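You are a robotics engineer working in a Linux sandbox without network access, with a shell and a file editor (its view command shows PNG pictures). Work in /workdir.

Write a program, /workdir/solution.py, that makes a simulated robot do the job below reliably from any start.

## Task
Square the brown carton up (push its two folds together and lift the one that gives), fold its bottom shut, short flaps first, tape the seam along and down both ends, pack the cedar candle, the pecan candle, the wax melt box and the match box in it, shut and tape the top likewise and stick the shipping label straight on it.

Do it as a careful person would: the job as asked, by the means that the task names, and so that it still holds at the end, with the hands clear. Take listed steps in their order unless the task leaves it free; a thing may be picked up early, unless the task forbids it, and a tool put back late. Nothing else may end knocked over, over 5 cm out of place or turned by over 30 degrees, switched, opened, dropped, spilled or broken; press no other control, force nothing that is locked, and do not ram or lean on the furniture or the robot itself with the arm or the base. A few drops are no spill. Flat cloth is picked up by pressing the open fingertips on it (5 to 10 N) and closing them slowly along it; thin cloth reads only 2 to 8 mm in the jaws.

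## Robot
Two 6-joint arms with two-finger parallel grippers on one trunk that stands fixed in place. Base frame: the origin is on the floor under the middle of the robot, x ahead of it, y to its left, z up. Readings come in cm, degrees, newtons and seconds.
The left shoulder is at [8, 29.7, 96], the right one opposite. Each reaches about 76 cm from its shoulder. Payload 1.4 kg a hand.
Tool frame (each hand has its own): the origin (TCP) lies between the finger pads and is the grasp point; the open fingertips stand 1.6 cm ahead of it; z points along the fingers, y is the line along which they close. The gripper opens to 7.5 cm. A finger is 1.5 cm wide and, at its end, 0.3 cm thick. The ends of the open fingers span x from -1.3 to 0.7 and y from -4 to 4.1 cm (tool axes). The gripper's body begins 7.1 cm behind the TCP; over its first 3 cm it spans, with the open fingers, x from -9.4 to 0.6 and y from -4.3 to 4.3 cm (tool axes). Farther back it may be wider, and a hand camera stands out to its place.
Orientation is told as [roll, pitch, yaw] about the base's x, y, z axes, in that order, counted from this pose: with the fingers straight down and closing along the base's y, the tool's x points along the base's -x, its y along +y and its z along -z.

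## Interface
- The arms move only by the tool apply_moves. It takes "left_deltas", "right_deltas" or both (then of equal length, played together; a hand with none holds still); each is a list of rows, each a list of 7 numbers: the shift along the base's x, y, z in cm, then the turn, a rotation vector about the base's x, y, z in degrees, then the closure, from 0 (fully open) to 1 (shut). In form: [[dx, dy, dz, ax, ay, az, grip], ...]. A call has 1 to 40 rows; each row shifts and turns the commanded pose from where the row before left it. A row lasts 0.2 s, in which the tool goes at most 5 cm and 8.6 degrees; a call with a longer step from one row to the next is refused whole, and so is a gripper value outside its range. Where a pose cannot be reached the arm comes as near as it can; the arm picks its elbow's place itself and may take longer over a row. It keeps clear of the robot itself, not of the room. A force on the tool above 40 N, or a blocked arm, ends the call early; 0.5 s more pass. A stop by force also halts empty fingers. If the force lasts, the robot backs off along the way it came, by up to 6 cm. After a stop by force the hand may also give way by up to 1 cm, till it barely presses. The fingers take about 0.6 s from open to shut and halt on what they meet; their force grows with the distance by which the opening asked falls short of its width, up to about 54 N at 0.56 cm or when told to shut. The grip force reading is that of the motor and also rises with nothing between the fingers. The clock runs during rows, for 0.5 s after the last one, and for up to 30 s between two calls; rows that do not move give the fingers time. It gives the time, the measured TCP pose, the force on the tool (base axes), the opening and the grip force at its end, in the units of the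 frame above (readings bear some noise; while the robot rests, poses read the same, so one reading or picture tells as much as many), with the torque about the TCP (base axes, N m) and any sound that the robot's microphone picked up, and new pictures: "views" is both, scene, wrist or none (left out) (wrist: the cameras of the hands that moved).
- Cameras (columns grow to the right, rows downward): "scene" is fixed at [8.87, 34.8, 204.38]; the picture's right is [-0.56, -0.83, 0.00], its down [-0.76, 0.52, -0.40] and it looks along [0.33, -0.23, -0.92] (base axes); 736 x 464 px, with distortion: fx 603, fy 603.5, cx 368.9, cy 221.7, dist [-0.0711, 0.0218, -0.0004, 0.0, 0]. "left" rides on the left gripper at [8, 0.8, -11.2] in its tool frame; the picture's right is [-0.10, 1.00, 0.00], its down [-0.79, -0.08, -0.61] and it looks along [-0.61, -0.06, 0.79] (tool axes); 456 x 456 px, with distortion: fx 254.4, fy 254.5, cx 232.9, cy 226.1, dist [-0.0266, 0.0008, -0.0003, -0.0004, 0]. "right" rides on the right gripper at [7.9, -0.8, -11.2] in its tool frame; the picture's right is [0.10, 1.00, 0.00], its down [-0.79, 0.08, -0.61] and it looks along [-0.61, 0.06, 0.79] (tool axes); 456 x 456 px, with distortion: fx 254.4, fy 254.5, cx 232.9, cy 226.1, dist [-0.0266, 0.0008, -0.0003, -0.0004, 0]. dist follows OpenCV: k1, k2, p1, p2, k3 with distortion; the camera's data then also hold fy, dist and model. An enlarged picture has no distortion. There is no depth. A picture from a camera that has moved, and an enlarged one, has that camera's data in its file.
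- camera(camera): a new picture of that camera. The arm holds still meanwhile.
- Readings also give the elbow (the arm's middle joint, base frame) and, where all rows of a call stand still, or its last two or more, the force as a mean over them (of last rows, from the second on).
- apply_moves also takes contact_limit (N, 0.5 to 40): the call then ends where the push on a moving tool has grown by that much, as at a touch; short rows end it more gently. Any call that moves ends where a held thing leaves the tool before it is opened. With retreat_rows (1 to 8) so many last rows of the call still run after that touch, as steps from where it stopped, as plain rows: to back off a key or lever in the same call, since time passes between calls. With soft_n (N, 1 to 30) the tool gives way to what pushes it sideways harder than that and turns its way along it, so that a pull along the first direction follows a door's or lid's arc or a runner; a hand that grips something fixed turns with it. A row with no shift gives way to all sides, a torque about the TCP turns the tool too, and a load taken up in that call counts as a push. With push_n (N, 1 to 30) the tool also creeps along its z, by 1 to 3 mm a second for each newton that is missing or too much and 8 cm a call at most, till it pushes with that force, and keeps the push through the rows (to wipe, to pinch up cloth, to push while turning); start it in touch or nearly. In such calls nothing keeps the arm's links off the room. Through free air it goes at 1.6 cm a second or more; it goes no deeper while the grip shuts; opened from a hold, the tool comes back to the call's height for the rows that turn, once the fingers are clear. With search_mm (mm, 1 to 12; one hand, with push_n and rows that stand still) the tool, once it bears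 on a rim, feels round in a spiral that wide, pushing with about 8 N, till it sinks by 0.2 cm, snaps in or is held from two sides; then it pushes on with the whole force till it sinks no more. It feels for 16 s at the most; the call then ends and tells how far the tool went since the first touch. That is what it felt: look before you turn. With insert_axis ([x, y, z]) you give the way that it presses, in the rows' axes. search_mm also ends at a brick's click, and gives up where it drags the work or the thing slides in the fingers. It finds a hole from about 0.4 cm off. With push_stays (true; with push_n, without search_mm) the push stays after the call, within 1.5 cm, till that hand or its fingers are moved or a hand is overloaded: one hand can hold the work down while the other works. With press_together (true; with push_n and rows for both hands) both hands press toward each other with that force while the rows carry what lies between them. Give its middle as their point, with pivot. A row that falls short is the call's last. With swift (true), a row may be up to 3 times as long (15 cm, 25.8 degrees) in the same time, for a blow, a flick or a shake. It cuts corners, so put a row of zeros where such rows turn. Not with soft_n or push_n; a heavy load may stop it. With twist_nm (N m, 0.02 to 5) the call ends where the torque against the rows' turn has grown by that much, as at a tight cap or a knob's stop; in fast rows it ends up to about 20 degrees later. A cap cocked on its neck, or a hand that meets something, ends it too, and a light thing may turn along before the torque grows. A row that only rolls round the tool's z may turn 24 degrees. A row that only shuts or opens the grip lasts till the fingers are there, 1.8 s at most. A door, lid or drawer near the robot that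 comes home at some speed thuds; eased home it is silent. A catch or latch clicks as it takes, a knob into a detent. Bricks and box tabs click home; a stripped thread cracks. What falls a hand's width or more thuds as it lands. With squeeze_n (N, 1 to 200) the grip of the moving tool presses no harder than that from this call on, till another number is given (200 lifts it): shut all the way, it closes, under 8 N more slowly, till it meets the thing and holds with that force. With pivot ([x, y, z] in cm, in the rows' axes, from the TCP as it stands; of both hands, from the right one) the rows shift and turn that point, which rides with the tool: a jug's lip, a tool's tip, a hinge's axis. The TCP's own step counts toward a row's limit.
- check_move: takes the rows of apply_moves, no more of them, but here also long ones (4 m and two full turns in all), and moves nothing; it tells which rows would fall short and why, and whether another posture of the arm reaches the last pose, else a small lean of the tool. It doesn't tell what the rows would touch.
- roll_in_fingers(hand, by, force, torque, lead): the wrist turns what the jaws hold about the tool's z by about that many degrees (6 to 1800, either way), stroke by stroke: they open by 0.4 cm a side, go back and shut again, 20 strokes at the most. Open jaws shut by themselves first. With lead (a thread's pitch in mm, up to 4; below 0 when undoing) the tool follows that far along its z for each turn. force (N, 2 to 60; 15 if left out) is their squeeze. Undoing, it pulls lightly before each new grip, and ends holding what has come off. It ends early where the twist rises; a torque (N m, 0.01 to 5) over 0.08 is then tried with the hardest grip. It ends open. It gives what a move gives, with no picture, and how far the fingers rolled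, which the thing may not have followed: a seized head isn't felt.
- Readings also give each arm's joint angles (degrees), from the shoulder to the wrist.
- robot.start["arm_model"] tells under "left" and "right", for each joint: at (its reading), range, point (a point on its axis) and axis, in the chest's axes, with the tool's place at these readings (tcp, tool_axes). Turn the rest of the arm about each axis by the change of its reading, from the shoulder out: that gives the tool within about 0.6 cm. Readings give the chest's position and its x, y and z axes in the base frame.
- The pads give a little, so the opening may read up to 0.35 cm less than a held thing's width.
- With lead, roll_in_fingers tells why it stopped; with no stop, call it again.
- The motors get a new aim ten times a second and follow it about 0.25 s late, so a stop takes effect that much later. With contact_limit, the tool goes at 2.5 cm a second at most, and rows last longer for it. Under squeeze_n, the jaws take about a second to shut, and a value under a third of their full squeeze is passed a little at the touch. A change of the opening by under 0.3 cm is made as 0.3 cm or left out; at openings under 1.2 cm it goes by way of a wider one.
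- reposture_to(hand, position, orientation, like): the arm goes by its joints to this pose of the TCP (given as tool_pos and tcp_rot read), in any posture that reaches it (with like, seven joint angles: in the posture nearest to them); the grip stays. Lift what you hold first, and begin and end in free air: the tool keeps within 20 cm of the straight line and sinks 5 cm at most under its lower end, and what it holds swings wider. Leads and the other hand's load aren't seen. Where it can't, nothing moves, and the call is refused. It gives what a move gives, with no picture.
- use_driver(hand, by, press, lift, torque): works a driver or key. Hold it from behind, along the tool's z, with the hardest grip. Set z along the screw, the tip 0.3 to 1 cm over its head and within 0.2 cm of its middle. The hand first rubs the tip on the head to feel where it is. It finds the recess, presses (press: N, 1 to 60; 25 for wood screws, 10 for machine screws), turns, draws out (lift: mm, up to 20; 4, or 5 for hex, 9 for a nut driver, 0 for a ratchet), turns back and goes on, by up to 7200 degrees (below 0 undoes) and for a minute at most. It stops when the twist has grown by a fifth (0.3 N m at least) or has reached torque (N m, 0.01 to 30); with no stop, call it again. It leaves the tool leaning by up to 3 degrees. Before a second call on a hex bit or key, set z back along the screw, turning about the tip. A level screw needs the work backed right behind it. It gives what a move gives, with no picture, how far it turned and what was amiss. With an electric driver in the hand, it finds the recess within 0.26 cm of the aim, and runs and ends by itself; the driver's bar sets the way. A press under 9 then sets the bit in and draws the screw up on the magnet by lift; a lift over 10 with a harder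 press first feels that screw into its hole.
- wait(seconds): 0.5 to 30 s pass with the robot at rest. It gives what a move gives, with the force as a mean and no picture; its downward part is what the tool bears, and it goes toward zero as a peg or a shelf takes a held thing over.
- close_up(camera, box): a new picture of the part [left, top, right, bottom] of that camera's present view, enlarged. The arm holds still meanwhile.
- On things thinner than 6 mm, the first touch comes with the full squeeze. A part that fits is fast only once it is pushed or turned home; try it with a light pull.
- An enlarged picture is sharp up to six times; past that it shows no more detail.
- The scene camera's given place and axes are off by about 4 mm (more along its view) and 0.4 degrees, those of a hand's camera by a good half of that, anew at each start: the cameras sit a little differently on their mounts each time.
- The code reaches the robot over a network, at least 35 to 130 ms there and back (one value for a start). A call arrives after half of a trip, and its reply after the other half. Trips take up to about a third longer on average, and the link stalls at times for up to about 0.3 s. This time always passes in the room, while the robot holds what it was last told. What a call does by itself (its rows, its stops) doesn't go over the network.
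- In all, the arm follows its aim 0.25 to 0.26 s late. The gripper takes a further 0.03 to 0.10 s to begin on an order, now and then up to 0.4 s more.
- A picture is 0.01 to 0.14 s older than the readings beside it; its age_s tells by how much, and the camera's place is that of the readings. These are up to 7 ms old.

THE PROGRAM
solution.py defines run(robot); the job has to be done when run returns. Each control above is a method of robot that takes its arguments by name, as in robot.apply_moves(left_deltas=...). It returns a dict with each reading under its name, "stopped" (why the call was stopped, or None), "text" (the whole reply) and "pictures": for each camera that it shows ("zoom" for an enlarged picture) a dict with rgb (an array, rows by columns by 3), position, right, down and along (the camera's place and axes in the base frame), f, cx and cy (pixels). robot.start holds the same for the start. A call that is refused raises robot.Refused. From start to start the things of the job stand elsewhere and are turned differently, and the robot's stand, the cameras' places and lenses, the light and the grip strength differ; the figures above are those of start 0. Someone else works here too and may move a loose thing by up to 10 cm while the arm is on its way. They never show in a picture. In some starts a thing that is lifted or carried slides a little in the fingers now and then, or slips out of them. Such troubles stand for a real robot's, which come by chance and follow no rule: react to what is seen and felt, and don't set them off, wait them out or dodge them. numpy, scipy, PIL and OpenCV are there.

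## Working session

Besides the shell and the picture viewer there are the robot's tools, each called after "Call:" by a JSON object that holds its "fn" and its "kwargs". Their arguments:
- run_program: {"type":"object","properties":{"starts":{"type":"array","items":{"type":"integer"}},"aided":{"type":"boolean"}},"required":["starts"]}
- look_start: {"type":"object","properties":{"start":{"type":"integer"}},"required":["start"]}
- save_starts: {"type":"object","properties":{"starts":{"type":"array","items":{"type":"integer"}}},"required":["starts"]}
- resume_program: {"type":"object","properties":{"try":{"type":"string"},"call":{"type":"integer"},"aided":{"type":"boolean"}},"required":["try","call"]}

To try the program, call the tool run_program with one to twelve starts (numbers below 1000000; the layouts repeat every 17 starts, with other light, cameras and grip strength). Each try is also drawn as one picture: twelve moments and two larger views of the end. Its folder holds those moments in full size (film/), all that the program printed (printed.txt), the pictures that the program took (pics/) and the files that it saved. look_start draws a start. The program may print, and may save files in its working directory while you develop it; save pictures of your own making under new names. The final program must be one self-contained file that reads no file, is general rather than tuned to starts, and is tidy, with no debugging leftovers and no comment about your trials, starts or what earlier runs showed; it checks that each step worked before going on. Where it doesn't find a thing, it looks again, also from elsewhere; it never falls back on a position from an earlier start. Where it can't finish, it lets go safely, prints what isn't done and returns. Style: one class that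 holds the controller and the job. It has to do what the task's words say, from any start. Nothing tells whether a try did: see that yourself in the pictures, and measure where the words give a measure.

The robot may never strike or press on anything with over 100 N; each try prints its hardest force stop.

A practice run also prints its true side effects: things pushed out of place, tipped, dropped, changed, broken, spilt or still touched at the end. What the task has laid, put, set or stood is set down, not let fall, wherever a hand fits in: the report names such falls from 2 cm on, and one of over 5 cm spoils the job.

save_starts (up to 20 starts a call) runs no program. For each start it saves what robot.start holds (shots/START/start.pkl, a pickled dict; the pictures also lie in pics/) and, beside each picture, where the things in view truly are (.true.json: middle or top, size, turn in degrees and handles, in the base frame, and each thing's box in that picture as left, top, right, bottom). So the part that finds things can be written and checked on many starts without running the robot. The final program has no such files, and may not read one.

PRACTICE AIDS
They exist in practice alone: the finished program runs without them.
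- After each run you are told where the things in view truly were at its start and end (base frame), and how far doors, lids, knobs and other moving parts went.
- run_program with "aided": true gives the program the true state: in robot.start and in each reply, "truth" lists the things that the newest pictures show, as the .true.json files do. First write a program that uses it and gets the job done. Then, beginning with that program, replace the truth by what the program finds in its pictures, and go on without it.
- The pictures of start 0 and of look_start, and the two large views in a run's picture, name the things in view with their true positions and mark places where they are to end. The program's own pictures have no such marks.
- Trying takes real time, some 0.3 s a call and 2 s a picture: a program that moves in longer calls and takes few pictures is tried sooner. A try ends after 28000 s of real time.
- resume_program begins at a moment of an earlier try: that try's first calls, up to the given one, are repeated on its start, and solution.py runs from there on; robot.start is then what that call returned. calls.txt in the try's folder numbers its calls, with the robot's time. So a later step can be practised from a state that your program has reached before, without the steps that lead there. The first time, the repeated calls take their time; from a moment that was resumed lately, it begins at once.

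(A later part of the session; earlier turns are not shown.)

Call:
{"fn": "run_program", "kwargs": {"starts": [144,145,146,147,148,149,150,151,152,154,155,157], "aided": true}}

```text
start 144: the program ran to its end; ended at 1803 s after 862 calls; force stops 0; side effects: none; picture: runs/085_start144/film.png
truly, at the start (base frame, cm): brown carton middle [39.0, -0.2, 76.2], turned -97.0 degrees; cedar candle middle [31.1, 27.8, 78.3], turned -11.0 degrees; brown carton inside top [34.6, 0.3, 83.6], turned -97.0 degrees; pecan candle middle [38.5, 18.4, 78.3], turned -11.0 degrees; wax melt box middle [40.0, 26.3, 77.8], turned -11.0 degrees; match box middle [29.5, 19.9, 77.5], turned -11.0 degrees; shipping label middle [34.3, -35.1, 83.5], turned -109.0 degrees; label feeder middle [36.7, -36.0, 79.7], turned -109.0 degrees; teal t-shirt middle [34.1, 63.9, 79.1], its own corners (two of the hem, then the upper outer ends) [[30.9, 62.8, 76.9], [33.5, 62.1, 76.1], [39.9, 55.3, 76.1], [31.4, 73.9, 76.2]], the middle of its top edge [38.5, 65.6, 76.2], 21% lying open; red tape gun middle [40.5, 42.6, 78.9], turned 1.0 degrees; brown carton right bottom flap middle [28.5, -16.8, 76.4], turned to -0.0 degrees (shut 90.0, open 0.0); brown carton right wall middle [36.8, -17.8, 76.4], turned to 2.0 degrees (shut 90.0, open 0.0); order tray middle [34.8, 23.0, 76.6], turned -11.0 degrees; brown carton back bottom flap middle [28.6, -13.5, 77.1], turned to 0.0 degrees (shut 90.0, open 0.0); brown carton back wall middle [37.2, -14.6, 77.1], turned to 178.0 degrees (shut 90.0, open 0.0); brown carton right top flap middle [45.1, -18.9, 76.4], turned to -0.0 degrees (shut 90.0, open 0.0)
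truly, at the end (base frame, cm): brown carton middle [47.6, -7.1, 81.2], turned -139.0 degrees; shipping label middle [40.6, 0.5, 86.5], turned -47.0 degrees; label feeder middle [36.7, -36.0, 79.7], turned -109.0 degrees; red tape gun middle [39.5, 42.5, 78.9], turned 1.0 degrees; order tray middle [34.7, 23.1, 76.6], turned -10.0 degrees; teal t-shirt middle [34.1, 63.9, 79.1], its own corners (two of the hem, then the upper outer ends) [[30.9, 62.8, 76.9], [33.5, 62.1, 76.1], [39.9, 55.3, 76.1], [31.4, 73.9, 76.2]], the middle of its top edge [38.5, 65.6, 76.2], 21% lying open; brown carton right wall middle [34.6, -8.6, 81.2], turned to 90.0 degrees (shut 90.0, open 0.0); brown carton right top flap middle [37.4, -6.1, 85.9], turned to 89.9 degrees (shut 90.0, open 0.0); brown carton back wall middle [37.8, 4.1, 81.2], turned to 90.0 degrees (shut 90.0, open 0.0); folded booklet middle [56.0, 53.0, 76.1], turned 5.0 degrees; brown carton front top flap middle [45.1, -4.3, 86.3], turned to 90.2 degrees (shut 90.0, open 0.0); brown carton back top flap middle [40.2, 1.3, 86.3], turned to 90.1 degrees (shut 90.0, open 0.0); brown carton left top flap middle [47.9, 3.1, 85.9], turned to 89.9 degrees (shut 90.0, open 0.0); brown carton left wall middle [50.7, 5.5, 81.2], turned to 90.0 degrees (shut 90.0, open 0.0); rubber stamp middle [65.0, -37.0, 79.9], turned -90.0 degrees
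truly, parts that move: brown carton right bottom flap turns from 90 (shut) to 0 (open) degrees: -0 at the start, -0 to 160.2 on the way, 89.7 at the end; brown carton right wall turns from 90 (shut) to 0 (open) degrees: 2 at the start, 2 to 135 on the way, 90 at the end; brown carton back bottom flap turns from 90 (shut) to 0 (open) degrees: 0 at the start, -0.5 to 90.3 on the way, 90 at the end; brown carton back wall turns from 90 (shut) to 0 (open) degrees: 178 at the start, 45 to 178 on the way, 90 at the end; brown carton right top flap turns from 90 (shut) to 0 (open) degrees: -0 at the start, -0 to 158.7 on the way, 89.9 at the end; brown carton left bottom flap turns from 90 (shut) to 0 (open) degrees: 0 at the start, -0.6 to 155.6 on the way, 89.7 at the end; brown carton front bottom flap turns from 90 (shut) to 0 (open) degrees: 0 at the start, 0 to 90.3 on the way, 90 at the end; brown carton left wall turns from 90 (shut) to 0 (open) degrees: 2 at the start, 2 to 135 on the way, 90 at the end
s1=31/56 s2=40/68 s3=69/130 s4=171/367 s5=275/582 s6=368/748 s7=408/824 s8=452/904 s9=478/954 s10=636/1298 [#712 Run no room to hold the flaps down] s11=788/1627 s12=804/1658 s13=835/1710 s14=862/1802 real 3172

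start 145: the program ran to its end; ended at 1601 s after 752 calls; force stops 0; side effects: none; picture: runs/085_start145/film.png
truly, at the start (base frame, cm): brown carton middle [36.5, 6.6, 76.2], turned -102.0 degrees; cedar candle middle [45.5, 34.4, 78.3], turned -91.0 degrees; brown carton inside top [32.1, 7.5, 83.6], turned -102.0 degrees; pecan candle middle [37.5, 25.6, 78.3], turned -91.0 degrees; wax melt box middle [45.5, 25.4, 77.8], turned -91.0 degrees; match box middle [37.5, 34.7, 77.5], turned -91.0 degrees; shipping label middle [39.3, -30.5, 83.5], turned -116.0 degrees; brown carton back bottom flap middle [25.0, -5.8, 77.1], turned to 0.0 degrees (shut 90.0, open 0.0); brown carton back wall middle [33.6, -7.6, 77.1], turned to 178.0 degrees (shut 90.0, open 0.0); brown carton front bottom flap middle [27.9, 8.4, 76.2], turned to 0.0 degrees (shut 90.0, open 0.0); brown carton left bottom flap middle [29.0, 11.5, 76.8], turned to 0.0 degrees (shut 90.0, open 0.0); brown carton left wall middle [37.2, 9.8, 76.8], turned to 2.0 degrees (shut 90.0, open 0.0); brown carton back top flap middle [42.2, -9.3, 77.1], turned to 0.0 degrees (shut 90.0, open 0.0); brown carton front top flap middle [45.1, 4.9, 76.2], turned to 0.0 degrees (shut 90.0, open 0.0); teal t-shirt middle [34.1, 68.9, 79.1], its own corners (two of the hem, then the upper outer ends) [[30.9, 67.8, 76.9], [33.5, 67.2, 76.1], [39.9, 60.3, 76.1], [31.4, 78.9, 76.2]], the middle of its top edge [38.4, 70.6, 76.2], 21% lying open; brown carton left top flap middle [45.4, 8.1, 76.8], turned to 0.0 degrees (shut 90.0, open 0.0)
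truly, at the end (base frame, cm): brown carton middle [45.8, -7.0, 81.2], turned -142.0 degrees; shipping label middle [39.3, 0.7, 86.5], turned -50.0 degrees; label feeder middle [41.7, -31.6, 79.7], turned -116.0 degrees; red tape gun middle [39.8, 47.7, 78.9], turned 0.0 degrees; order tray middle [41.4, 30.0, 76.6], turned -91.0 degrees; brown carton right wall middle [32.8, -7.7, 81.2], turned to 89.9 degrees (shut 90.0, open 0.0); brown carton right top flap middle [35.7, -5.4, 85.9], turned to 89.9 degrees (shut 90.0, open 0.0); teal t-shirt middle [34.1, 69.0, 79.0], its own corners (two of the hem, then the upper outer ends) [[30.9, 67.8, 76.9], [33.5, 67.2, 76.1], [39.9, 60.3, 76.1], [31.4, 78.9, 76.2]], the middle of its top edge [38.4, 70.6, 76.2], 21% lying open; brown carton back wall middle [36.6, 4.7, 81.2], turned to 90.1 degrees (shut 90.0, open 0.0); brown carton front top flap middle [43.5, -4.1, 86.3], turned to 90.2 degrees (shut 90.0, open 0.0); brown carton back top flap middle [38.9, 1.8, 86.3], turned to 90.3 degrees (shut 90.0, open 0.0); brown carton left top flap middle [46.7, 3.2, 85.9], turned to 89.9 degrees (shut 90.0, open 0.0); blunt pencil middle [47.5, -65.1, 76.4], turned -91.0 degrees; folded booklet middle [56.0, 58.0, 76.1], turned 5.0 degrees; brown carton left wall middle [49.6, 5.4, 81.2], turned to 89.9 degrees (shut 90.0, open 0.0); blunt pencil middle [49.7, -65.1, 76.4], turned -90.0 degrees
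truly, parts that move: brown carton back bottom flap turns from 90 (shut) to 0 (open) degrees: 0 at the start, -1 to 90.4 on the way, 90 at the end; brown carton back wall turns from 90 (shut) to 0 (open) degrees: 178 at the start, 45 to 178 on the way, 90.1 at the end; brown carton front bottom flap turns from 90 (shut) to 0 (open) degrees: 0 at the start, 0 to 90.4 on the way, 90 at the end; brown carton left bottom flap turns from 90 (shut) to 0 (open) degrees: 0 at the start, -0.2 to 159.8 on the way, 89.7 at the end; brown carton left wall turns from 90 (shut) to 0 (open) degrees: 2 at the start, 2 to 135 on the way, 89.9 at the end; brown carton back top flap turns from 90 (shut) to 0 (open) degrees: 0 at the start, -0.6 to 90.4 on the way, 90.3 at the end; brown carton front top flap turns from 90 (shut) to 0 (open) degrees: 0 at the start, -4.4 to 90.4 on the way, 90.2 at the end; brown carton left top flap turns from 90 (shut) to 0 (open) degrees: 0 at the start, 0 to 161.8 on the way, 89.9 at the end
s1=31/57 s2=40/73 s3=71/149 s4=173/388 s5=274/604 s6=348/737 s7=389/818 s8=430/895 s9=452/941 s10=546/1146 [#562 Run the carton has moved out of the gun's reach] #588:the left forearm s11=681/1431 s12=696/1461 s13=728/1515 s14=752/1600 real 2840

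start 146: the program ran to its end; ended at 1800 s after 893 calls; force stops 0; side effects: none; picture: runs/085_start146/film.png
truly, at the start (base frame, cm): cedar candle middle [59.3, 21.6, 78.3], turned 171.0 degrees; brown carton inside top [44.4, 3.2, 83.6], turned -86.0 degrees; pecan candle middle [51.6, 30.6, 78.3], turned 171.0 degrees; wax melt box middle [50.4, 22.7, 77.8], turned 171.0 degrees; match box middle [60.7, 29.4, 77.5], turned 171.0 degrees; shipping label middle [50.9, -29.9, 83.5], turned -87.0 degrees; brown carton left bottom flap middle [40.3, 6.2, 76.8], turned to 0.0 degrees (shut 90.0, open 0.0); brown carton front bottom flap middle [40.1, 2.9, 76.2], turned to 0.0 degrees (shut 90.0, open 0.0); order tray middle [55.5, 26.2, 76.6], turned 171.0 degrees; brown carton left wall middle [48.6, 6.8, 76.8], turned to 2.0 degrees (shut 90.0, open 0.0); label feeder middle [53.5, -29.8, 79.7], turned -87.0 degrees; brown carton right bottom flap middle [41.8, -14.7, 76.4], turned to -0.0 degrees (shut 90.0, open 0.0); brown carton left top flap middle [57.0, 7.4, 76.8], turned to 0.0 degrees (shut 90.0, open 0.0); red tape gun middle [54.9, 45.6, 78.9], turned 7.0 degrees; brown carton back bottom flap middle [41.1, -11.5, 77.1], turned to 0.0 degrees (shut 90.0, open 0.0); brown carton front top flap middle [57.6, 4.2, 76.2], turned to 0.0 degrees (shut 90.0, open 0.0)
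truly, at the end (base frame, cm): brown carton middle [49.5, -7.4, 81.2], turned -143.0 degrees; shipping label middle [43.2, 0.7, 86.5], turned -53.0 degrees; label feeder middle [53.5, -29.8, 79.7], turned -87.0 degrees; red tape gun middle [53.3, 45.1, 78.9], turned 7.0 degrees; brown carton right wall middle [36.5, -7.8, 81.2], turned to 89.7 degrees (shut 90.0, open 0.0); brown carton right top flap middle [39.4, -5.6, 85.9], turned to 89.9 degrees (shut 90.0, open 0.0); brown carton back wall middle [40.6, 4.5, 81.2], turned to 90.3 degrees (shut 90.0, open 0.0); order tray middle [56.7, 25.6, 76.6], turned 169.0 degrees; brown carton back top flap middle [42.8, 1.5, 86.3], turned to 90.1 degrees (shut 90.0, open 0.0); brown carton front top flap middle [47.3, -4.4, 86.3], turned to 90.2 degrees (shut 90.0, open 0.0); brown carton right bottom flap middle [39.4, -5.6, 76.5], turned to 89.7 degrees (shut 90.0, open 0.0); brown carton left top flap middle [50.7, 2.7, 85.9], turned to 89.9 degrees (shut 90.0, open 0.0)
truly, parts that move: brown carton left bottom flap turns from 90 (shut) to 0 (open) degrees: 0 at the start, -0.4 to 165.3 on the way, 89.7 at the end; brown carton front bottom flap turns from 90 (shut) to 0 (open) degrees: 0 at the start, 0 to 90.4 on the way, 90 at the end; brown carton left wall turns from 90 (shut) to 0 (open) degrees: 2 at the start, 2 to 135 on the way, 89.7 at the end; brown carton right bottom flap turns from 90 (shut) to 0 (open) degrees: -0 at the start, -0 to 162.4 on the way, 89.7 at the end; brown carton left top flap turns from 90 (shut) to 0 (open) degrees: 0 at the start, 0 to 161.6 on the way, 89.9 at the end; brown carton back bottom flap turns from 90 (shut) to 0 (open) degrees: 0 at the start, 0 to 90.4 on the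 way, 90 at the end; brown carton front top flap turns from 90 (shut) to 0 (open) degrees: 0 at the start, -2.8 to 90.3 on the way, 90.2 at the end; brown carton back wall turns from 90 (shut) to 0 (open) degrees: 178 at the start, 45 to 178 on the way, 90.3 at the end
s1=31/49 s2=40/63 s3=79/144 s4=186/376 s5=300/613 [#377 Run the match box does not go into the carton] #403:held thing left the tool; the  [#403 Run the match box slipped out of the fingers] #417:held thing left the tool; the  s6=452/876 s7=502/974 s8=547/1051 s9=569/1096 s10=661/1294 [#738 Run no room to hold the flaps down] s11=824/1640 s12=839/1669 s13=868/1717 s14=893/1800 real 2937

start 147: the program ran to its end; ended at 1542 s after 748 calls; force stops 0; side effects: none; picture: runs/085_start147/film.png
truly, at the start (base frame, cm): brown carton middle [39.1, 0.1, 76.2], turned -81.0 degrees; cedar candle middle [52.7, 29.9, 78.3], turned -86.0 degrees; brown carton inside top [34.7, -0.6, 83.6], turned -81.0 degrees; pecan candle middle [45.5, 20.4, 78.3], turned -86.0 degrees; wax melt box middle [53.5, 20.9, 77.8], turned -86.0 degrees; match box middle [44.7, 29.5, 77.5], turned -86.0 degrees; shipping label middle [41.3, -33.6, 83.5], turned -62.0 degrees; label feeder middle [43.6, -32.4, 79.7], turned -62.0 degrees; order tray middle [49.0, 25.1, 76.6], turned -86.0 degrees; brown carton left wall middle [38.6, 3.3, 76.8], turned to 2.0 degrees (shut 90.0, open 0.0); brown carton left bottom flap middle [30.3, 2.1, 76.8], turned to 0.0 degrees (shut 90.0, open 0.0); brown carton left top flap middle [46.9, 4.6, 76.8], turned to 0.0 degrees (shut 90.0, open 0.0); brown carton front bottom flap middle [30.4, -1.2, 76.2], turned to 0.0 degrees (shut 90.0, open 0.0); red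 tape gun middle [45.7, 43.5, 78.9], turned 0.0 degrees; brown carton right bottom flap middle [33.5, -18.7, 76.4], turned to -0.0 degrees (shut 90.0, open 0.0); brown carton front top flap middle [47.7, 1.5, 76.2], turned to 0.0 degrees (shut 90.0, open 0.0)
truly, at the end (base frame, cm): brown carton middle [45.3, -8.3, 81.2], turned -146.0 degrees; shipping label middle [39.2, -0.1, 86.5], turned -56.0 degrees; label feeder middle [43.6, -32.4, 79.7], turned -62.0 degrees; red tape gun middle [44.0, 42.8, 78.9], turned 0.0 degrees; brown carton right wall middle [32.2, -8.2, 81.2], turned to 89.2 degrees (shut 90.0, open 0.0); brown carton right top flap middle [35.2, -6.1, 85.9], turned to 89.9 degrees (shut 90.0, open 0.0); order tray middle [49.0, 25.1, 76.6], turned -86.0 degrees; teal t-shirt middle [39.1, 63.9, 79.1], its own corners (two of the hem, then the upper outer ends) [[35.9, 62.8, 76.9], [38.5, 62.2, 76.1], [44.9, 55.3, 76.1], [36.4, 73.9, 76.2]], the middle of its top edge [43.4, 65.6, 76.2], 21% lying open; brown carton front top flap middle [43.2, -5.3, 86.3], turned to 90.2 degrees (shut 90.0, open 0.0); brown carton back wall middle [36.8, 3.9, 81.2], turned to 90.8 degrees (shut 90.0, open 0.0); brown carton back top flap middle [38.9, 0.8, 86.3], turned to 90.2 degrees (shut 90.0, open 0.0); brown carton left top flap middle [46.8, 1.6, 85.9], turned to 89.9 degrees (shut 90.0, open 0.0); folded booklet middle [61.0, 53.0, 76.1], turned 5.0 degrees
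truly, parts that move: brown carton left wall turns from 90 (shut) to 0 (open) degrees: 2 at the start, 2 to 135 on the way, 89.2 at the end; brown carton left bottom flap turns from 90 (shut) to 0 (open) degrees: 0 at the start, -0.1 to 170.1 on the way, 89.7 at the end; brown carton left top flap turns from 90 (shut) to 0 (open) degrees: 0 at the start, 0 to 161.6 on the way, 89.9 at the end; brown carton front bottom flap turns from 90 (shut) to 0 (open) degrees: 0 at the start, 0 to 90.4 on the way, 90 at the end; brown carton right bottom flap turns from 90 (shut) to 0 (open) degrees: -0 at the start, -0 to 172 on the way, 89.7 at the end; brown carton front top flap turns from 90 (shut) to 0 (open) degrees: 0 at the start, -2.1 to 90.4 on the way, 90.2 at the end; brown carton back bottom flap turns from 90 (shut) to 0 (open) degrees: 0 at the start, -1.3 to 90.4 on the way, 90 at the end; brown carton right wall turns from 90 (shut) to 0 (open) degrees: 2 at the start, 2 to 135 on the way, 89.2 at the end
s1=31/56 s2=40/69 s3=83/157 s4=191/395 s5=297/608 s6=393/776 s7=428/852 s8=469/929 s9=492/981 s10=585/1185 s11=676/1377 s12=694/1410 s13=724/1459 s14=748/1541 real 2529

start 148: the program ran to its end; ended at 1584 s after 778 calls; force stops 0; side effects: none; picture: runs/085_start148/film.png
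truly, at the start (base frame, cm): brown carton middle [43.2, 10.8, 76.2], turned -79.0 degrees; cedar candle middle [50.2, 31.3, 78.3], turned 163.0 degrees; brown carton inside top [38.8, 10.0, 83.6], turned -79.0 degrees; pecan candle middle [43.7, 41.4, 78.3], turned 163.0 degrees; wax melt box middle [41.5, 33.7, 77.8], turned 163.0 degrees; match box middle [52.5, 39.0, 77.5], turned 163.0 degrees; shipping label middle [47.6, -23.4, 83.5], turned -68.0 degrees; label feeder middle [50.0, -22.5, 79.7], turned -68.0 degrees; brown carton right bottom flap middle [38.3, -8.2, 76.4], turned to -0.0 degrees (shut 90.0, open 0.0); teal t-shirt middle [44.1, 73.9, 79.1], its own corners (two of the hem, then the upper outer ends) [[40.9, 72.8, 76.9], [43.5, 72.1, 76.1], [49.9, 65.3, 76.1], [41.4, 83.9, 76.2]], the middle of its top edge [48.5, 75.6, 76.2], 21% lying open; order tray middle [47.0, 36.5, 76.6], turned 163.0 degrees; brown carton back bottom flap middle [37.3, -5.0, 77.1], turned to 0.0 degrees (shut 90.0, open 0.0); red tape gun middle [52.1, 55.6, 78.9], turned -1.0 degrees; blunt pencil middle [57.5, -60.1, 76.4], turned -91.0 degrees; brown carton right wall middle [46.6, -6.6, 76.4], turned to 2.0 degrees (shut 90.0, open 0.0); blunt pencil middle [59.7, -60.1, 76.4], turned -90.0 degrees
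truly, at the end (base frame, cm): brown carton middle [48.5, -7.4, 81.2], turned -147.0 degrees; shipping label middle [42.9, 0.8, 86.5], turned -56.0 degrees; order tray middle [46.9, 36.6, 76.6], turned 164.0 degrees; label feeder middle [50.0, -22.5, 79.7], turned -68.0 degrees; brown carton right wall middle [35.5, -7.0, 81.2], turned to 89.9 degrees (shut 90.0, open 0.0); brown carton right top flap middle [38.6, -5.0, 85.9], turned to 89.9 degrees (shut 90.0, open 0.0); red tape gun middle [51.0, 55.1, 78.9], turned 0.0 degrees; brown carton back wall middle [40.4, 5.1, 81.2], turned to 90.1 degrees (shut 90.0, open 0.0); brown carton back top flap middle [42.4, 2.0, 86.3], turned to 90.2 degrees (shut 90.0, open 0.0); brown carton front top flap middle [46.5, -4.3, 86.3], turned to 90.2 degrees (shut 90.0, open 0.0); brown carton right bottom flap middle [38.6, -5.0, 76.5], turned to 89.7 degrees (shut 90.0, open 0.0); brown carton left top flap middle [50.3, 2.7, 85.9], turned to 89.9 degrees (shut 90.0, open 0.0)
truly, parts that move: brown carton right bottom flap turns from 90 (shut) to 0 (open) degrees: -0 at the start, -0 to 161.3 on the way, 89.7 at the end; brown carton back bottom flap turns from 90 (shut) to 0 (open) degrees: 0 at the start, -0.6 to 90.3 on the way, 90 at the end; brown carton right wall turns from 90 (shut) to 0 (open) degrees: 2 at the start, 2 to 135 on the way, 89.9 at the end; brown carton left bottom flap turns from 90 (shut) to 0 (open) degrees: 0 at the start, -0.2 to 158.6 on the way, 89.7 at the end; brown carton left wall turns from 90 (shut) to 0 (open) degrees: 2 at the start, 2 to 135 on the way, 89.9 at the end; brown carton front bottom flap turns from 90 (shut) to 0 (open) degrees: 0 at the start, 0 to 90.3 on the way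, 90 at the end; brown carton left top flap turns from 90 (shut) to 0 (open) degrees: 0 at the start, -1.9 to 158.1 on the way, 89.9 at the end; brown carton front top flap turns from 90 (shut) to 0 (open) degrees: 0 at the start, -2.9 to 90.3 on the way, 90.2 at the end
s1=31/55 s2=40/70 s3=79/151 s4=183/388 s5=299/627 #346:t 4 at its end (1 is at the sh [#419 Run the match box does not go into the carton] s6=422/845 s7=462/911 s8=504/986 s9=529/1036 s10=620/1233 s11=709/1420 s12=724/1450 s13=753/1500 s14=778/1583 real 2765

start 149: the program ran to its end; ended at 1532 s after 733 calls; force stops 0; side effects: none; picture: runs/085_start149/film.png
truly, at the start (base frame, cm): brown carton middle [38.5, 8.9, 76.2], turned -81.0 degrees; cedar candle middle [49.5, 41.8, 78.3], turned -82.0 degrees; brown carton inside top [34.1, 8.2, 83.6], turned -81.0 degrees; pecan candle middle [43.0, 31.8, 78.3], turned -82.0 degrees; wax melt box middle [51.0, 32.9, 77.8], turned -82.0 degrees; match box middle [41.6, 40.8, 77.5], turned -82.0 degrees; shipping label middle [44.9, -26.5, 83.5], turned -75.0 degrees; label feeder middle [47.4, -25.9, 79.7], turned -75.0 degrees; brown carton right bottom flap middle [33.0, -10.0, 76.4], turned to -0.0 degrees (shut 90.0, open 0.0); red tape gun middle [44.7, 55.5, 78.9], turned -1.0 degrees; teal t-shirt middle [39.1, 73.9, 79.1], its own corners (two of the hem, then the upper outer ends) [[35.9, 72.8, 76.9], [38.5, 72.1, 76.1], [44.9, 65.3, 76.1], [36.4, 83.9, 76.2]], the middle of its top edge [43.5, 75.6, 76.2], 21% lying open; brown carton back bottom flap middle [32.1, -6.8, 77.1], turned to 0.0 degrees (shut 90.0, open 0.0); brown carton right wall middle [41.3, -8.7, 76.4], turned to 2.0 degrees (shut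 90.0, open 0.0); blunt pencil middle [52.5, -60.1, 76.4], turned -91.0 degrees; blunt pencil middle [54.7, -60.1, 76.4], turned -90.0 degrees; brown carton back wall middle [40.8, -5.5, 77.1], turned to 178.0 degrees (shut 90.0, open 0.0)
truly, at the end (base frame, cm): brown carton middle [48.3, -8.0, 81.2], turned -143.0 degrees; shipping label middle [42.1, 0.1, 86.5], turned -53.0 degrees; order tray middle [46.2, 36.8, 76.6], turned -82.0 degrees; label feeder middle [47.4, -25.9, 79.7], turned -75.0 degrees; red tape gun middle [44.2, 55.1, 78.9], turned 1.0 degrees; brown carton right wall middle [35.3, -8.5, 81.2], turned to 89.9 degrees (shut 90.0, open 0.0); brown carton right top flap middle [38.2, -6.3, 85.9], turned to 89.9 degrees (shut 90.0, open 0.0); brown carton front top flap middle [46.1, -5.0, 86.3], turned to 90.2 degrees (shut 90.0, open 0.0); brown carton back wall middle [39.3, 3.9, 81.2], turned to 90.1 degrees (shut 90.0, open 0.0); brown carton right bottom flap middle [38.2, -6.3, 76.5], turned to 89.7 degrees (shut 90.0, open 0.0); brown carton back top flap middle [41.5, 0.9, 86.3], turned to 90.3 degrees (shut 90.0, open 0.0); blunt pencil middle [52.5, -60.1, 76.4], turned -91.0 degrees; blunt pencil middle [54.7, -60.1, 76.4], turned -90.0 degrees; brown carton left top flap middle [49.4, 2.2, 85.9], turned to 89.9 degrees (shut 90.0, open 0.0); teal t-shirt middle [39.1, 73.9, 79.0], its own corners (two of the hem, then the upper outer ends) [[35.9, 72.8, 76.8], [38.5, 72.1, 76.1], [45.0, 65.3, 76.1], [36.4, 83.9, 76.2]], the middle of its top edge [43.5, 75.6, 76.2], 21% lying open
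truly, parts that move: brown carton right bottom flap turns from 90 (shut) to 0 (open) degrees: -0 at the start, -1.2 to 172 on the way, 89.7 at the end; brown carton back bottom flap turns from 90 (shut) to 0 (open) degrees: 0 at the start, -1 to 90.4 on the way, 90 at the end; brown carton right wall turns from 90 (shut) to 0 (open) degrees: 2 at the start, 2 to 135 on the way, 89.9 at the end; brown carton back wall turns from 90 (shut) to 0 (open) degrees: 178 at the start, 45 to 178 on the way, 90.1 at the end; brown carton left bottom flap turns from 90 (shut) to 0 (open) degrees: 0 at the start, 0 to 161.4 on the way, 89.7 at the end; brown carton left wall turns from 90 (shut) to 0 (open) degrees: 2 at the start, 2 to 135 on the way, 89.9 at the end; brown carton front bottom flap turns from 90 (shut) to 0 (open) degrees: 0 at the start, 0 to 90.4 on the way, 90 at the end; brown carton left top flap turns from 90 (shut) to 0 (open) degrees: 0 at the start, 0 to 161.5 on the way, 89.9 at the end
s1=31/54 s2=40/72 s3=69/136 s4=172/369 s5=287/613 s6=378/771 s7=414/844 s8=456/921 s9=477/966 s10=568/1169 s11=659/1362 s12=674/1391 s13=709/1448 s14=733/1532 real 2753

start 150: the program ran to its end; ended at 1588 s after 808 calls; force stops 0; side effects: none; picture: runs/085_start150/film.png
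truly, at the start (base frame, cm): brown carton middle [37.9, 0.7, 76.2], turned -86.0 degrees; cedar candle middle [30.2, 20.3, 78.3], turned 82.0 degrees; brown carton inside top [33.5, 0.4, 83.6], turned -86.0 degrees; pecan candle middle [39.2, 28.1, 78.3], turned 82.0 degrees; wax melt box middle [31.3, 29.2, 77.8], turned 82.0 degrees; match box middle [38.1, 19.1, 77.5], turned 82.0 degrees; shipping label middle [34.1, -33.3, 83.5], turned -94.0 degrees; order tray middle [34.8, 24.2, 76.6], turned 82.0 degrees; brown carton back bottom flap middle [30.1, -14.4, 77.1], turned to 0.0 degrees (shut 90.0, open 0.0); brown carton front bottom flap middle [29.2, 0.1, 76.2], turned to 0.0 degrees (shut 90.0, open 0.0); brown carton left bottom flap middle [29.4, 3.4, 76.8], turned to 0.0 degrees (shut 90.0, open 0.0); brown carton back wall middle [38.9, -13.8, 77.1], turned to 178.0 degrees (shut 90.0, open 0.0); brown carton left wall middle [37.7, 3.9, 76.8], turned to 2.0 degrees (shut 90.0, open 0.0); red tape gun middle [38.8, 43.7, 78.9], turned 4.0 degrees; brown carton back top flap middle [47.6, -13.2, 77.1], turned to 0.0 degrees (shut 90.0, open 0.0); brown carton front top flap middle [46.7, 1.2, 76.2], turned to 0.0 degrees (shut 90.0, open 0.0)
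truly, at the end (base frame, cm): brown carton middle [46.2, -6.8, 81.2], turned -141.0 degrees; shipping label middle [22.2, -31.7, 76.1], turned -134.0 degrees; red tape gun middle [38.2, 43.5, 78.9], turned 4.0 degrees; order tray middle [34.8, 24.2, 76.6], turned 82.0 degrees; label feeder middle [36.7, -33.5, 79.7], turned -94.0 degrees; brown carton right top flap middle [36.1, -5.4, 85.9], turned to 90.3 degrees (shut 90.0, open 0.0); brown carton right wall middle [33.2, -7.7, 81.2], turned to 89.5 degrees (shut 90.0, open 0.0); teal t-shirt middle [34.1, 63.9, 79.1], its own corners (two of the hem, then the upper outer ends) [[30.9, 62.8, 76.9], [33.5, 62.1, 76.1], [39.9, 55.3, 76.1], [31.4, 73.9, 76.2]], the middle of its top edge [38.5, 65.6, 76.2], 21% lying open; brown carton front top flap middle [43.9, -4.0, 86.3], turned to 90.3 degrees (shut 90.0, open 0.0); brown carton back wall middle [36.9, 4.7, 81.2], turned to 90.5 degrees (shut 90.0, open 0.0); brown carton back top flap middle [39.2, 1.8, 86.3], turned to 90.2 degrees (shut 90.0, open 0.0); folded booklet middle [56.0, 53.0, 76.1], turned 5.0 degrees; brown carton left top flap middle [47.0, 3.3, 85.9], turned to 90.0 degrees (shut 90.0, open 0.0); brown carton left wall middle [49.9, 5.6, 81.2], turned to 89.5 degrees (shut 90.0, open 0.0)
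truly, parts that move: brown carton back bottom flap turns from 90 (shut) to 0 (open) degrees: 0 at the start, -1.2 to 90.4 on the way, 90 at the end; brown carton front bottom flap turns from 90 (shut) to 0 (open) degrees: 0 at the start, 0 to 90.4 on the way, 90 at the end; brown carton left bottom flap turns from 90 (shut) to 0 (open) degrees: 0 at the start, -0.5 to 172 on the way, 89.7 at the end; brown carton back wall turns from 90 (shut) to 0 (open) degrees: 178 at the start, 45 to 178 on the way, 90.5 at the end; brown carton left wall turns from 90 (shut) to 0 (open) degrees: 2 at the start, 2 to 135 on the way, 89.5 at the end; brown carton back top flap turns from 90 (shut) to 0 (open) degrees: 0 at the start, -0.3 to 90.4 on the way, 90.2 at the end; brown carton front top flap turns from 90 (shut) to 0 (open) degrees: 0 at the start, -3.3 to 90.4 on the way, 90.3 at the end; brown carton left top flap turns from 90 (shut) to 0 (open) degrees: 0 at the start, -0.1 to 161.5 on the way, 90 at the end
s1=31/52 s2=42/67 s3=87/159 s4=204/407 s5=322/648 s6=417/822 s7=457/896 s8=500/974 s9=523/1016 s10=618/1221 [#634 Run the carton has moved out of the gun's reach] s11=756/1496 s12=772/1526 [#786 Run the label is not in the hand] [#797 Run the label is not to be seen] [#808 Run the label is not to be seen] real 2677

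start 151: the program ran to its end; ended at 1572 s after 764 calls; force stops 0; side effects: none; picture: runs/085_start151/film.png
truly, at the start (base frame, cm): brown carton middle [42.7, 1.0, 76.2], turned -66.0 degrees; cedar candle middle [41.2, 21.8, 78.3], turned 88.0 degrees; brown carton inside top [38.6, -0.8, 83.6], turned -66.0 degrees; pecan candle middle [49.2, 30.6, 78.3], turned 88.0 degrees; wax melt box middle [41.2, 30.8, 77.8], turned 88.0 degrees; match box middle [49.2, 21.5, 77.5], turned 88.0 degrees; shipping label middle [46.9, -34.2, 83.5], turned -81.0 degrees; brown carton left bottom flap middle [33.7, 0.6, 76.8], turned to 0.0 degrees (shut 90.0, open 0.0); brown carton front bottom flap middle [34.7, -2.6, 76.2], turned to 0.0 degrees (shut 90.0, open 0.0); brown carton back bottom flap middle [40.5, -15.8, 77.1], turned to 0.0 degrees (shut 90.0, open 0.0); brown carton left wall middle [41.4, 4.0, 76.8], turned to 2.0 degrees (shut 90.0, open 0.0); brown carton back wall middle [48.6, -12.3, 77.1], turned to 178.0 degrees (shut 90.0, open 0.0); brown carton left top flap middle [49.0, 7.3, 76.8], turned to 0.0 degrees (shut 90.0, open 0.0); brown carton front top flap middle [50.7, 4.5, 76.2], turned to 0.0 degrees (shut 90.0, open 0.0); teal t-shirt middle [44.1, 63.9, 79.1], its own corners (two of the hem, then the upper outer ends) [[40.9, 62.8, 76.9], [43.5, 62.2, 76.1], [49.9, 55.3, 76.1], [41.4, 73.9, 76.2]], the middle of its top edge [48.4, 65.6, 76.2], 21% lying open; brown carton back top flap middle [56.6, -8.7, 77.1], turned to 0.0 degrees (shut 90.0, open 0.0)
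truly, at the end (base frame, cm): brown carton middle [48.8, -7.7, 81.2], turned -146.0 degrees; shipping label middle [42.9, 0.4, 86.5], turned -55.0 degrees; label feeder middle [49.4, -33.8, 79.7], turned -81.0 degrees; order tray middle [45.3, 26.2, 76.6], turned 88.0 degrees; red tape gun middle [50.1, 44.4, 78.9], turned 3.0 degrees; brown carton right wall middle [35.7, -7.6, 81.2], turned to 89.4 degrees (shut 90.0, open 0.0); brown carton right top flap middle [38.7, -5.5, 85.9], turned to 89.9 degrees (shut 90.0, open 0.0); teal t-shirt middle [44.1, 63.9, 79.1], its own corners (two of the hem, then the upper outer ends) [[40.9, 62.8, 76.9], [43.5, 62.2, 76.1], [49.9, 55.3, 76.1], [41.4, 73.9, 76.2]], the middle of its top edge [48.4, 65.6, 76.2], 21% lying open; brown carton back wall middle [40.3, 4.5, 81.2], turned to 90.6 degrees (shut 90.0, open 0.0); brown carton front top flap middle [46.7, -4.7, 86.3], turned to 90.2 degrees (shut 90.0, open 0.0); brown carton back top flap middle [42.4, 1.5, 86.3], turned to 90.2 degrees (shut 90.0, open 0.0); brown carton left top flap middle [50.4, 2.3, 85.9], turned to 89.9 degrees (shut 90.0, open 0.0)
truly, parts that move: brown carton left bottom flap turns from 90 (shut) to 0 (open) degrees: 0 at the start, -0.5 to 161.6 on the way, 89.7 at the end; brown carton front bottom flap turns from 90 (shut) to 0 (open) degrees: 0 at the start, -0.1 to 90.3 on the way, 90 at the end; brown carton back bottom flap turns from 90 (shut) to 0 (open) degrees: 0 at the start, 0 to 90.3 on the way, 90 at the end; brown carton left wall turns from 90 (shut) to 0 (open) degrees: 2 at the start, 2 to 135 on the way, 89.4 at the end; brown carton back wall turns from 90 (shut) to 0 (open) degrees: 178 at the start, 45 to 178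 on the way, 90.6 at the end; brown carton left top flap turns from 90 (shut) to 0 (open) degrees: 0 at the start, -0.7 to 161.6 on the way, 89.9 at the end; brown carton front top flap turns from 90 (shut) to 0 (open) degrees: 0 at the start, -3.5 to 90.4 on the way, 90.2 at the end; brown carton back top flap turns from 90 (shut) to 0 (open) degrees: 0 at the start, -1.3 to 90.4 on the way, 90.2 at the end
s1=31/60 s2=40/74 s3=68/139 s4=184/390 s5=302/630 s6=373/763 #391:the left forearm s7=416/840 s8=460/920 s9=484/966 s10=600/1216 s11=690/1407 s12=706/1436 s13=737/1488 s14=764/1571 real 2633

start 152: the program ran to its end; ended at 1587 s after 774 calls; force stops 0; side effects: none; picture: runs/085_start152/film.png
truly, at the start (base frame, cm): brown carton middle [46.5, 17.2, 76.2], turned -90.0 degrees; cedar candle middle [57.5, 44.5, 78.3], turned -90.0 degrees; brown carton inside top [42.0, 17.2, 83.6], turned -90.0 degrees; pecan candle middle [49.7, 35.5, 78.3], turned -90.0 degrees; wax melt box middle [57.7, 35.5, 77.8], turned -90.0 degrees; match box middle [49.5, 44.6, 77.5], turned -90.0 degrees; shipping label middle [50.9, -19.5, 83.5], turned -90.0 degrees; brown carton back bottom flap middle [37.7, 2.7, 77.1], turned to 0.0 degrees (shut 90.0, open 0.0); brown carton back wall middle [46.5, 2.7, 77.1], turned to 178.0 degrees (shut 90.0, open 0.0); brown carton front bottom flap middle [37.7, 17.2, 76.2], turned to 0.0 degrees (shut 90.0, open 0.0); brown carton left bottom flap middle [38.1, 20.5, 76.8], turned to 0.0 degrees (shut 90.0, open 0.0); order tray middle [53.5, 40.0, 76.6], turned -90.0 degrees; brown carton left wall middle [46.5, 20.5, 76.8], turned to 2.0 degrees (shut 90.0, open 0.0); red tape gun middle [50.0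, 58.5, 78.9], turned 0.0 degrees; brown carton back top flap middle [55.3, 2.7, 77.1], turned to 0.0 degrees (shut 90.0, open 0.0); brown carton left top flap middle [54.9, 20.5, 76.8], turned to 0.0 degrees (shut 90.0, open 0.0)
truly, at the end (base frame, cm): brown carton middle [47.9, -7.1, 81.2], turned -148.0 degrees; shipping label middle [42.5, 1.4, 86.5], turned -57.0 degrees; order tray middle [53.5, 40.0, 76.6], turned -90.0 degrees; brown carton right wall middle [34.8, -6.6, 81.2], turned to 88.9 degrees (shut 90.0, open 0.0); brown carton right top flap middle [37.9, -4.5, 85.9], turned to 90.0 degrees (shut 90.0, open 0.0); label feeder middle [53.5, -19.5, 79.7], turned -90.0 degrees; brown carton back wall middle [39.7, 5.4, 81.2], turned to 91.1 degrees (shut 90.0, open 0.0); red tape gun middle [49.4, 58.1, 78.9], turned 1.0 degrees; brown carton back top flap middle [41.7, 2.2, 86.3], turned to 90.2 degrees (shut 90.0, open 0.0); brown carton front top flap middle [45.9, -3.9, 86.3], turned to 90.2 degrees (shut 90.0, open 0.0); blunt pencil middle [57.5, -55.1, 76.4], turned -91.0 degrees; brown carton left top flap middle [49.8, 2.9, 85.9], turned to 89.9 degrees (shut 90.0, open 0.0)
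truly, parts that move: brown carton back bottom flap turns from 90 (shut) to 0 (open) degrees: 0 at the start, -0.4 to 90.4 on the way, 90 at the end; brown carton back wall turns from 90 (shut) to 0 (open) degrees: 178 at the start, 45 to 178 on the way, 91.1 at the end; brown carton front bottom flap turns from 90 (shut) to 0 (open) degrees: 0 at the start, 0 to 90.4 on the way, 90 at the end; brown carton left bottom flap turns from 90 (shut) to 0 (open) degrees: 0 at the start, -0.5 to 166.9 on the way, 89.7 at the end; brown carton left wall turns from 90 (shut) to 0 (open) degrees: 2 at the start, 2 to 135 on the way, 88.9 at the end; brown carton back top flap turns from 90 (shut) to 0 (open) degrees: 0 at the start, -0.7 to 90.4 on the way, 90.2 at the end; brown carton left top flap turns from 90 (shut) to 0 (open) degrees: 0 at the start, -0.2 to 161.7 on the way, 89.9 at the end; brown carton front top flap turns from 90 (shut) to 0 (open) degrees: 0 at the start, -2.7 to 90.4 on the way, 90.2 at the end
s1=31/55 s2=40/68 s3=68/130 s4=174/362 s5=292/605 #357:the left forearm s6=384/762 #391:held thing left the tool; the  [#391 Run the wax melt box slipped out of the fingers] s7=441/864 s8=486/942 s9=509/987 s10=601/1187 s11=691/1376 s12=706/1405 s13=731/1450 [#746 Run the left hand cannot reach its next place] s14=774/1586 real 2672

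start 154: the program ran to its end; ended at 1516 s after 732 calls; force stops 0; side effects: none; picture: runs/085_start154/film.png
truly, at the start (base frame, cm): brown carton middle [36.5, 2.2, 76.2], turned -90.0 degrees; cedar candle middle [47.5, 29.5, 78.3], turned -90.0 degrees; brown carton inside top [32.0, 2.2, 83.6], turned -90.0 degrees; pecan candle middle [39.7, 20.5, 78.3], turned -90.0 degrees; wax melt box middle [47.7, 20.5, 77.8], turned -90.0 degrees; match box middle [39.5, 29.6, 77.5], turned -90.0 degrees; shipping label middle [40.9, -34.5, 83.5], turned -90.0 degrees; order tray middle [43.5, 25.0, 76.6], turned -90.0 degrees; label feeder middle [43.5, -34.5, 79.7], turned -90.0 degrees; brown carton left wall middle [36.5, 5.5, 76.8], turned to 2.0 degrees (shut 90.0, open 0.0); brown carton left bottom flap middle [28.1, 5.5, 76.8], turned to 0.0 degrees (shut 90.0, open 0.0); brown carton left top flap middle [44.9, 5.5, 76.8], turned to 0.0 degrees (shut 90.0, open 0.0); brown carton front bottom flap middle [27.7, 2.2, 76.2], turned to 0.0 degrees (shut 90.0, open 0.0); brown carton front top flap middle [45.3, 2.2, 76.2], turned to 0.0 degrees (shut 90.0, open 0.0); red tape gun middle [40.0, 43.5, 78.9], turned 0.0 degrees; brown carton right bottom flap middle [28.1, -15.6, 76.4], turned to -0.0 degrees (shut 90.0, open 0.0)
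truly, at the end (base frame, cm): brown carton middle [45.4, -7.5, 81.2], turned -147.0 degrees; shipping label middle [39.3, 0.6, 86.5], turned -56.0 degrees; label feeder middle [43.5, -34.5, 79.7], turned -90.0 degrees; red tape gun middle [38.7, 43.6, 78.9], turned 0.0 degrees; order tray middle [43.5, 25.0, 76.6], turned -90.0 degrees; teal t-shirt middle [34.1, 63.9, 79.1], its own corners (two of the hem, then the upper outer ends) [[30.9, 62.8, 76.9], [33.5, 62.2, 76.1], [39.9, 55.3, 76.1], [31.4, 73.9, 76.2]], the middle of its top edge [38.4, 65.6, 76.2], 21% lying open; brown carton right wall middle [32.3, -7.2, 81.2], turned to 89.0 degrees (shut 90.0, open 0.0); brown carton right top flap middle [35.3, -5.2, 85.9], turned to 89.9 degrees (shut 90.0, open 0.0); brown carton front top flap middle [43.4, -4.4, 86.3], turned to 90.2 degrees (shut 90.0, open 0.0); brown carton back wall middle [37.0, 4.8, 81.2], turned to 91.0 degrees (shut 90.0, open 0.0); brown carton back top flap middle [39.1, 1.7, 86.3], turned to 90.2 degrees (shut 90.0, open 0.0); folded booklet middle [56.0, 53.0, 76.1], turned 5.0 degrees; brown carton left top flap middle [47.1, 2.4, 85.9], turned to 89.9 degrees (shut 90.0, open 0.0); rubber stamp middle [65.0, -37.0, 79.9], turned -90.0 degrees; brown carton left wall middle [50.1, 4.5, 81.2], turned to 89.0 degrees (shut 90.0, open 0.0)
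truly, parts that move: brown carton left wall turns from 90 (shut) to 0 (open) degrees: 2 at the start, 2 to 135 on the way, 89 at the end; brown carton left bottom flap turns from 90 (shut) to 0 (open) degrees: 0 at the start, 0 to 172 on the way, 89.7 at the end; brown carton left top flap turns from 90 (shut) to 0 (open) degrees: 0 at the start, -1.3 to 161.8 on the way, 89.9 at the end; brown carton front bottom flap turns from 90 (shut) to 0 (open) degrees: 0 at the start, 0 to 90.4 on the way, 90 at the end; brown carton front top flap turns from 90 (shut) to 0 (open) degrees: 0 at the start, -1.7 to 90.4 on the way, 90.2 at the end; brown carton right bottom flap turns from 90 (shut) to 0 (open) degrees: -0 at the start, -0 to 169.8 on the way, 89.7 at the end; brown carton right wall turns from 90 (shut) to 0 (open) degrees: 2 at the start, 2 to 135 on the way, 89 at the end; brown carton back bottom flap turns from 90 (shut) to 0 (open) degrees: 0 at the start, -0.9 to 90.4 on the way, 90 at the end
s1=31/55 s2=40/68 s3=68/130 s4=174/370 s5=293/615 s6=368/750 s7=408/828 s8=447/900 s9=477/967 s10=572/1168 s11=664/1359 s12=680/1389 s13=707/1434 s14=732/1515 real 2558

start 155: the program ran to its end; ended at 1946 s after 970 calls; force stops 0; side effects: none; picture: runs/085_start155/film.png
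truly, at the start (base frame, cm): brown carton middle [52.1, 3.2, 76.2], turned -102.0 degrees; cedar candle middle [63.1, 30.2, 78.3], turned -89.0 degrees; brown carton inside top [47.7, 4.1, 83.6], turned -102.0 degrees; pecan candle middle [55.4, 21.1, 78.3], turned -89.0 degrees; wax melt box middle [63.4, 21.2, 77.8], turned -89.0 degrees; match box middle [55.1, 30.2, 77.5], turned -89.0 degrees; shipping label middle [54.4, -29.1, 83.5], turned -95.0 degrees; brown carton back bottom flap middle [40.6, -9.3, 77.1], turned to 0.0 degrees (shut 90.0, open 0.0); brown carton front bottom flap middle [43.5, 4.9, 76.2], turned to 0.0 degrees (shut 90.0, open 0.0); brown carton left bottom flap middle [44.5, 8.0, 76.8], turned to 0.0 degrees (shut 90.0, open 0.0); brown carton back wall middle [49.2, -11.0, 77.1], turned to 178.0 degrees (shut 90.0, open 0.0); brown carton left wall middle [52.7, 6.3, 76.8], turned to 2.0 degrees (shut 90.0, open 0.0); teal t-shirt middle [49.1, 63.9, 79.1], its own corners (two of the hem, then the upper outer ends) [[45.9, 62.8, 76.9], [48.5, 62.1, 76.1], [54.9, 55.3, 76.1], [46.4, 73.9, 76.2]], the middle of its top edge [53.5, 65.6, 76.2], 21% lying open; brown carton back top flap middle [57.7, -12.8, 77.1], turned to 0.0 degrees (shut 90.0, open 0.0); brown carton front top flap middle [60.7, 1.4, 76.2], turned to 0.0 degrees (shut 90.0, open 0.0); red tape gun middle [53.8, 44.3, 78.9], turned 1.0 degrees
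truly, at the end (base frame, cm): brown carton middle [51.9, -6.9, 81.2], turned -142.0 degrees; shipping label middle [45.7, 0.7, 86.5], turned -52.0 degrees; red tape gun middle [52.5, 44.1, 78.9], turned 1.0 degrees; brown carton right wall middle [38.7, -7.7, 81.2], turned to 88.0 degrees (shut 90.0, open 0.0); label feeder middle [57.0, -29.4, 79.7], turned -95.0 degrees; brown carton right top flap middle [41.5, -5.4, 85.9], turned to 89.9 degrees (shut 90.0, open 0.0); teal t-shirt middle [49.1, 63.9, 79.0], its own corners (two of the hem, then the upper outer ends) [[45.9, 62.8, 76.9], [48.5, 62.1, 76.1], [54.9, 55.3, 76.1], [46.4, 73.9, 76.2]], the middle of its top edge [53.5, 65.6, 76.2], 21% lying open; brown carton back wall middle [42.4, 4.6, 81.2], turned to 92.0 degrees (shut 90.0, open 0.0); order tray middle [59.1, 25.7, 76.6], turned -89.0 degrees; brown carton back top flap middle [44.6, 1.6, 86.3], turned to 90.1 degrees (shut 90.0, open 0.0); brown carton front top flap middle [49.6, -3.9, 86.3], turned to 90.2 degrees (shut 90.0, open 0.0)
truly, parts that move: brown carton back bottom flap turns from 90 (shut) to 0 (open) degrees: 0 at the start, -0.5 to 90.4 on the way, 90 at the end; brown carton front bottom flap turns from 90 (shut) to 0 (open) degrees: 0 at the start, -0.4 to 90.3 on the way, 90 at the end; brown carton left bottom flap turns from 90 (shut) to 0 (open) degrees: 0 at the start, -0.8 to 172 on the way, 89.7 at the end; brown carton back wall turns from 90 (shut) to 0 (open) degrees: 178 at the start, 45 to 178 on the way, 92 at the end; brown carton left wall turns from 90 (shut) to 0 (open) degrees: 2 at the start, 2 to 135 on the way, 88 at the end; brown carton back top flap turns from 90 (shut) to 0 (open) degrees: 0 at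 the start, -1.4 to 90.3 on the way, 90.1 at the end; brown carton front top flap turns from 90 (shut) to 0 (open) degrees: 0 at the start, -2.1 to 90.3 on the way, 90.2 at the end; brown carton left top flap turns from 90 (shut) to 0 (open) degrees: 0 at the start, -0.3 to 161.7 on the way, 89.9 at the end
s1=31/59 s2=40/74 [#124 Run the carton does not open] [#192 Run the carton does not open] [#259 Run the carton does not open] s3=291/511 s4=397/753 s5=497/971 s6=603/1156 s7=644/1233 s8=688/1313 s9=713/1362 s10=803/1570 s11=894/1770 s12=909/1799 s13=943/1856 s14=970/1945 real 3145

start 157: the program ran to its end; ended at 1524 s after 755 calls; force stops 0; side effects: none; picture: runs/085_start157/film.png
truly, at the start (base frame, cm): brown carton middle [49.1, 11.3, 76.2], turned -99.0 degrees; cedar candle middle [57.5, 39.5, 78.3], turned -90.0 degrees; brown carton inside top [44.7, 12.0, 83.6], turned -99.0 degrees; pecan candle middle [49.7, 30.5, 78.3], turned -90.0 degrees; wax melt box middle [57.7, 30.5, 77.8], turned -90.0 degrees; match box middle [49.5, 39.6, 77.5], turned -90.0 degrees; shipping label middle [48.6, -24.2, 83.5], turned -85.0 degrees; brown carton back bottom flap middle [38.1, -1.6, 77.1], turned to 0.0 degrees (shut 90.0, open 0.0); brown carton back wall middle [46.7, -3.0, 77.1], turned to 178.0 degrees (shut 90.0, open 0.0); brown carton front bottom flap middle [40.4, 12.7, 76.2], turned to 0.0 degrees (shut 90.0, open 0.0); brown carton left bottom flap middle [41.3, 15.8, 76.8], turned to 0.0 degrees (shut 90.0, open 0.0); brown carton back top flap middle [55.4, -4.4, 77.1], turned to 0.0 degrees (shut 90.0, open 0.0); brown carton left wall middle [49.6, 14.5, 76.8], turned to 2.0 degrees (shut 90.0, open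 0.0); red tape gun middle [47.0, 54.2, 78.9], turned 1.0 degrees; label feeder middle [51.2, -24.0, 79.7], turned -85.0 degrees; teal t-shirt middle [44.1, 73.9, 79.1], its own corners (two of the hem, then the upper outer ends) [[40.9, 72.8, 76.9], [43.5, 72.1, 76.1], [49.9, 65.3, 76.1], [41.4, 83.9, 76.2]], the middle of its top edge [48.5, 75.6, 76.2], 21% lying open
truly, at the end (base frame, cm): brown carton middle [48.8, -8.9, 81.2], turned -143.0 degrees; shipping label middle [42.7, -0.9, 86.5], turned -52.0 degrees; label feeder middle [51.4, -24.0, 79.7], turned -86.0 degrees; brown carton right wall middle [35.9, -9.4, 81.2], turned to 90.2 degrees (shut 90.0, open 0.0); brown carton right top flap middle [38.8, -7.2, 85.9], turned to 89.9 degrees (shut 90.0, open 0.0); red tape gun middle [45.3, 53.8, 78.9], turned 2.0 degrees; brown carton front top flap middle [46.6, -5.9, 86.3], turned to 90.2 degrees (shut 90.0, open 0.0); brown carton back top flap middle [42.1, 0.1, 86.3], turned to 90.2 degrees (shut 90.0, open 0.0); blunt pencil middle [57.5, -60.1, 76.4], turned -91.0 degrees
truly, parts that move: brown carton back bottom flap turns from 90 (shut) to 0 (open) degrees: 0 at the start, -0.8 to 90.3 on the way, 90 at the end; brown carton back wall turns from 90 (shut) to 0 (open) degrees: 178 at the start, 45 to 178 on the way, 89.8 at the end; brown carton front bottom flap turns from 90 (shut) to 0 (open) degrees: 0 at the start, 0 to 90.4 on the way, 90 at the end; brown carton left bottom flap turns from 90 (shut) to 0 (open) degrees: 0 at the start, -0.5 to 160 on the way, 89.7 at the end; brown carton back top flap turns from 90 (shut) to 0 (open) degrees: 0 at the start, -1.3 to 90.3 on the way, 90.2 at the end; brown carton left wall turns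 from 90 (shut) to 0 (open) degrees: 2 at the start, 2 to 135 on the way, 90.2 at the end; brown carton front top flap turns from 90 (shut) to 0 (open) degrees: 0 at the start, -2.6 to 90.3 on the way, 90.2 at the end; brown carton left top flap turns from 90 (shut) to 0 (open) degrees: 0 at the start, 0 to 161.6 on the way, 89.9 at the end
s1=31/56 s2=40/74 s3=76/148 s4=188/391 s5=295/603 s6=390/764 s7=434/840 s8=474/914 s9=498/960 s10=591/1163 s11=685/1359 s12=700/1389 s13=729/1439 s14=755/1524 real 2549
```

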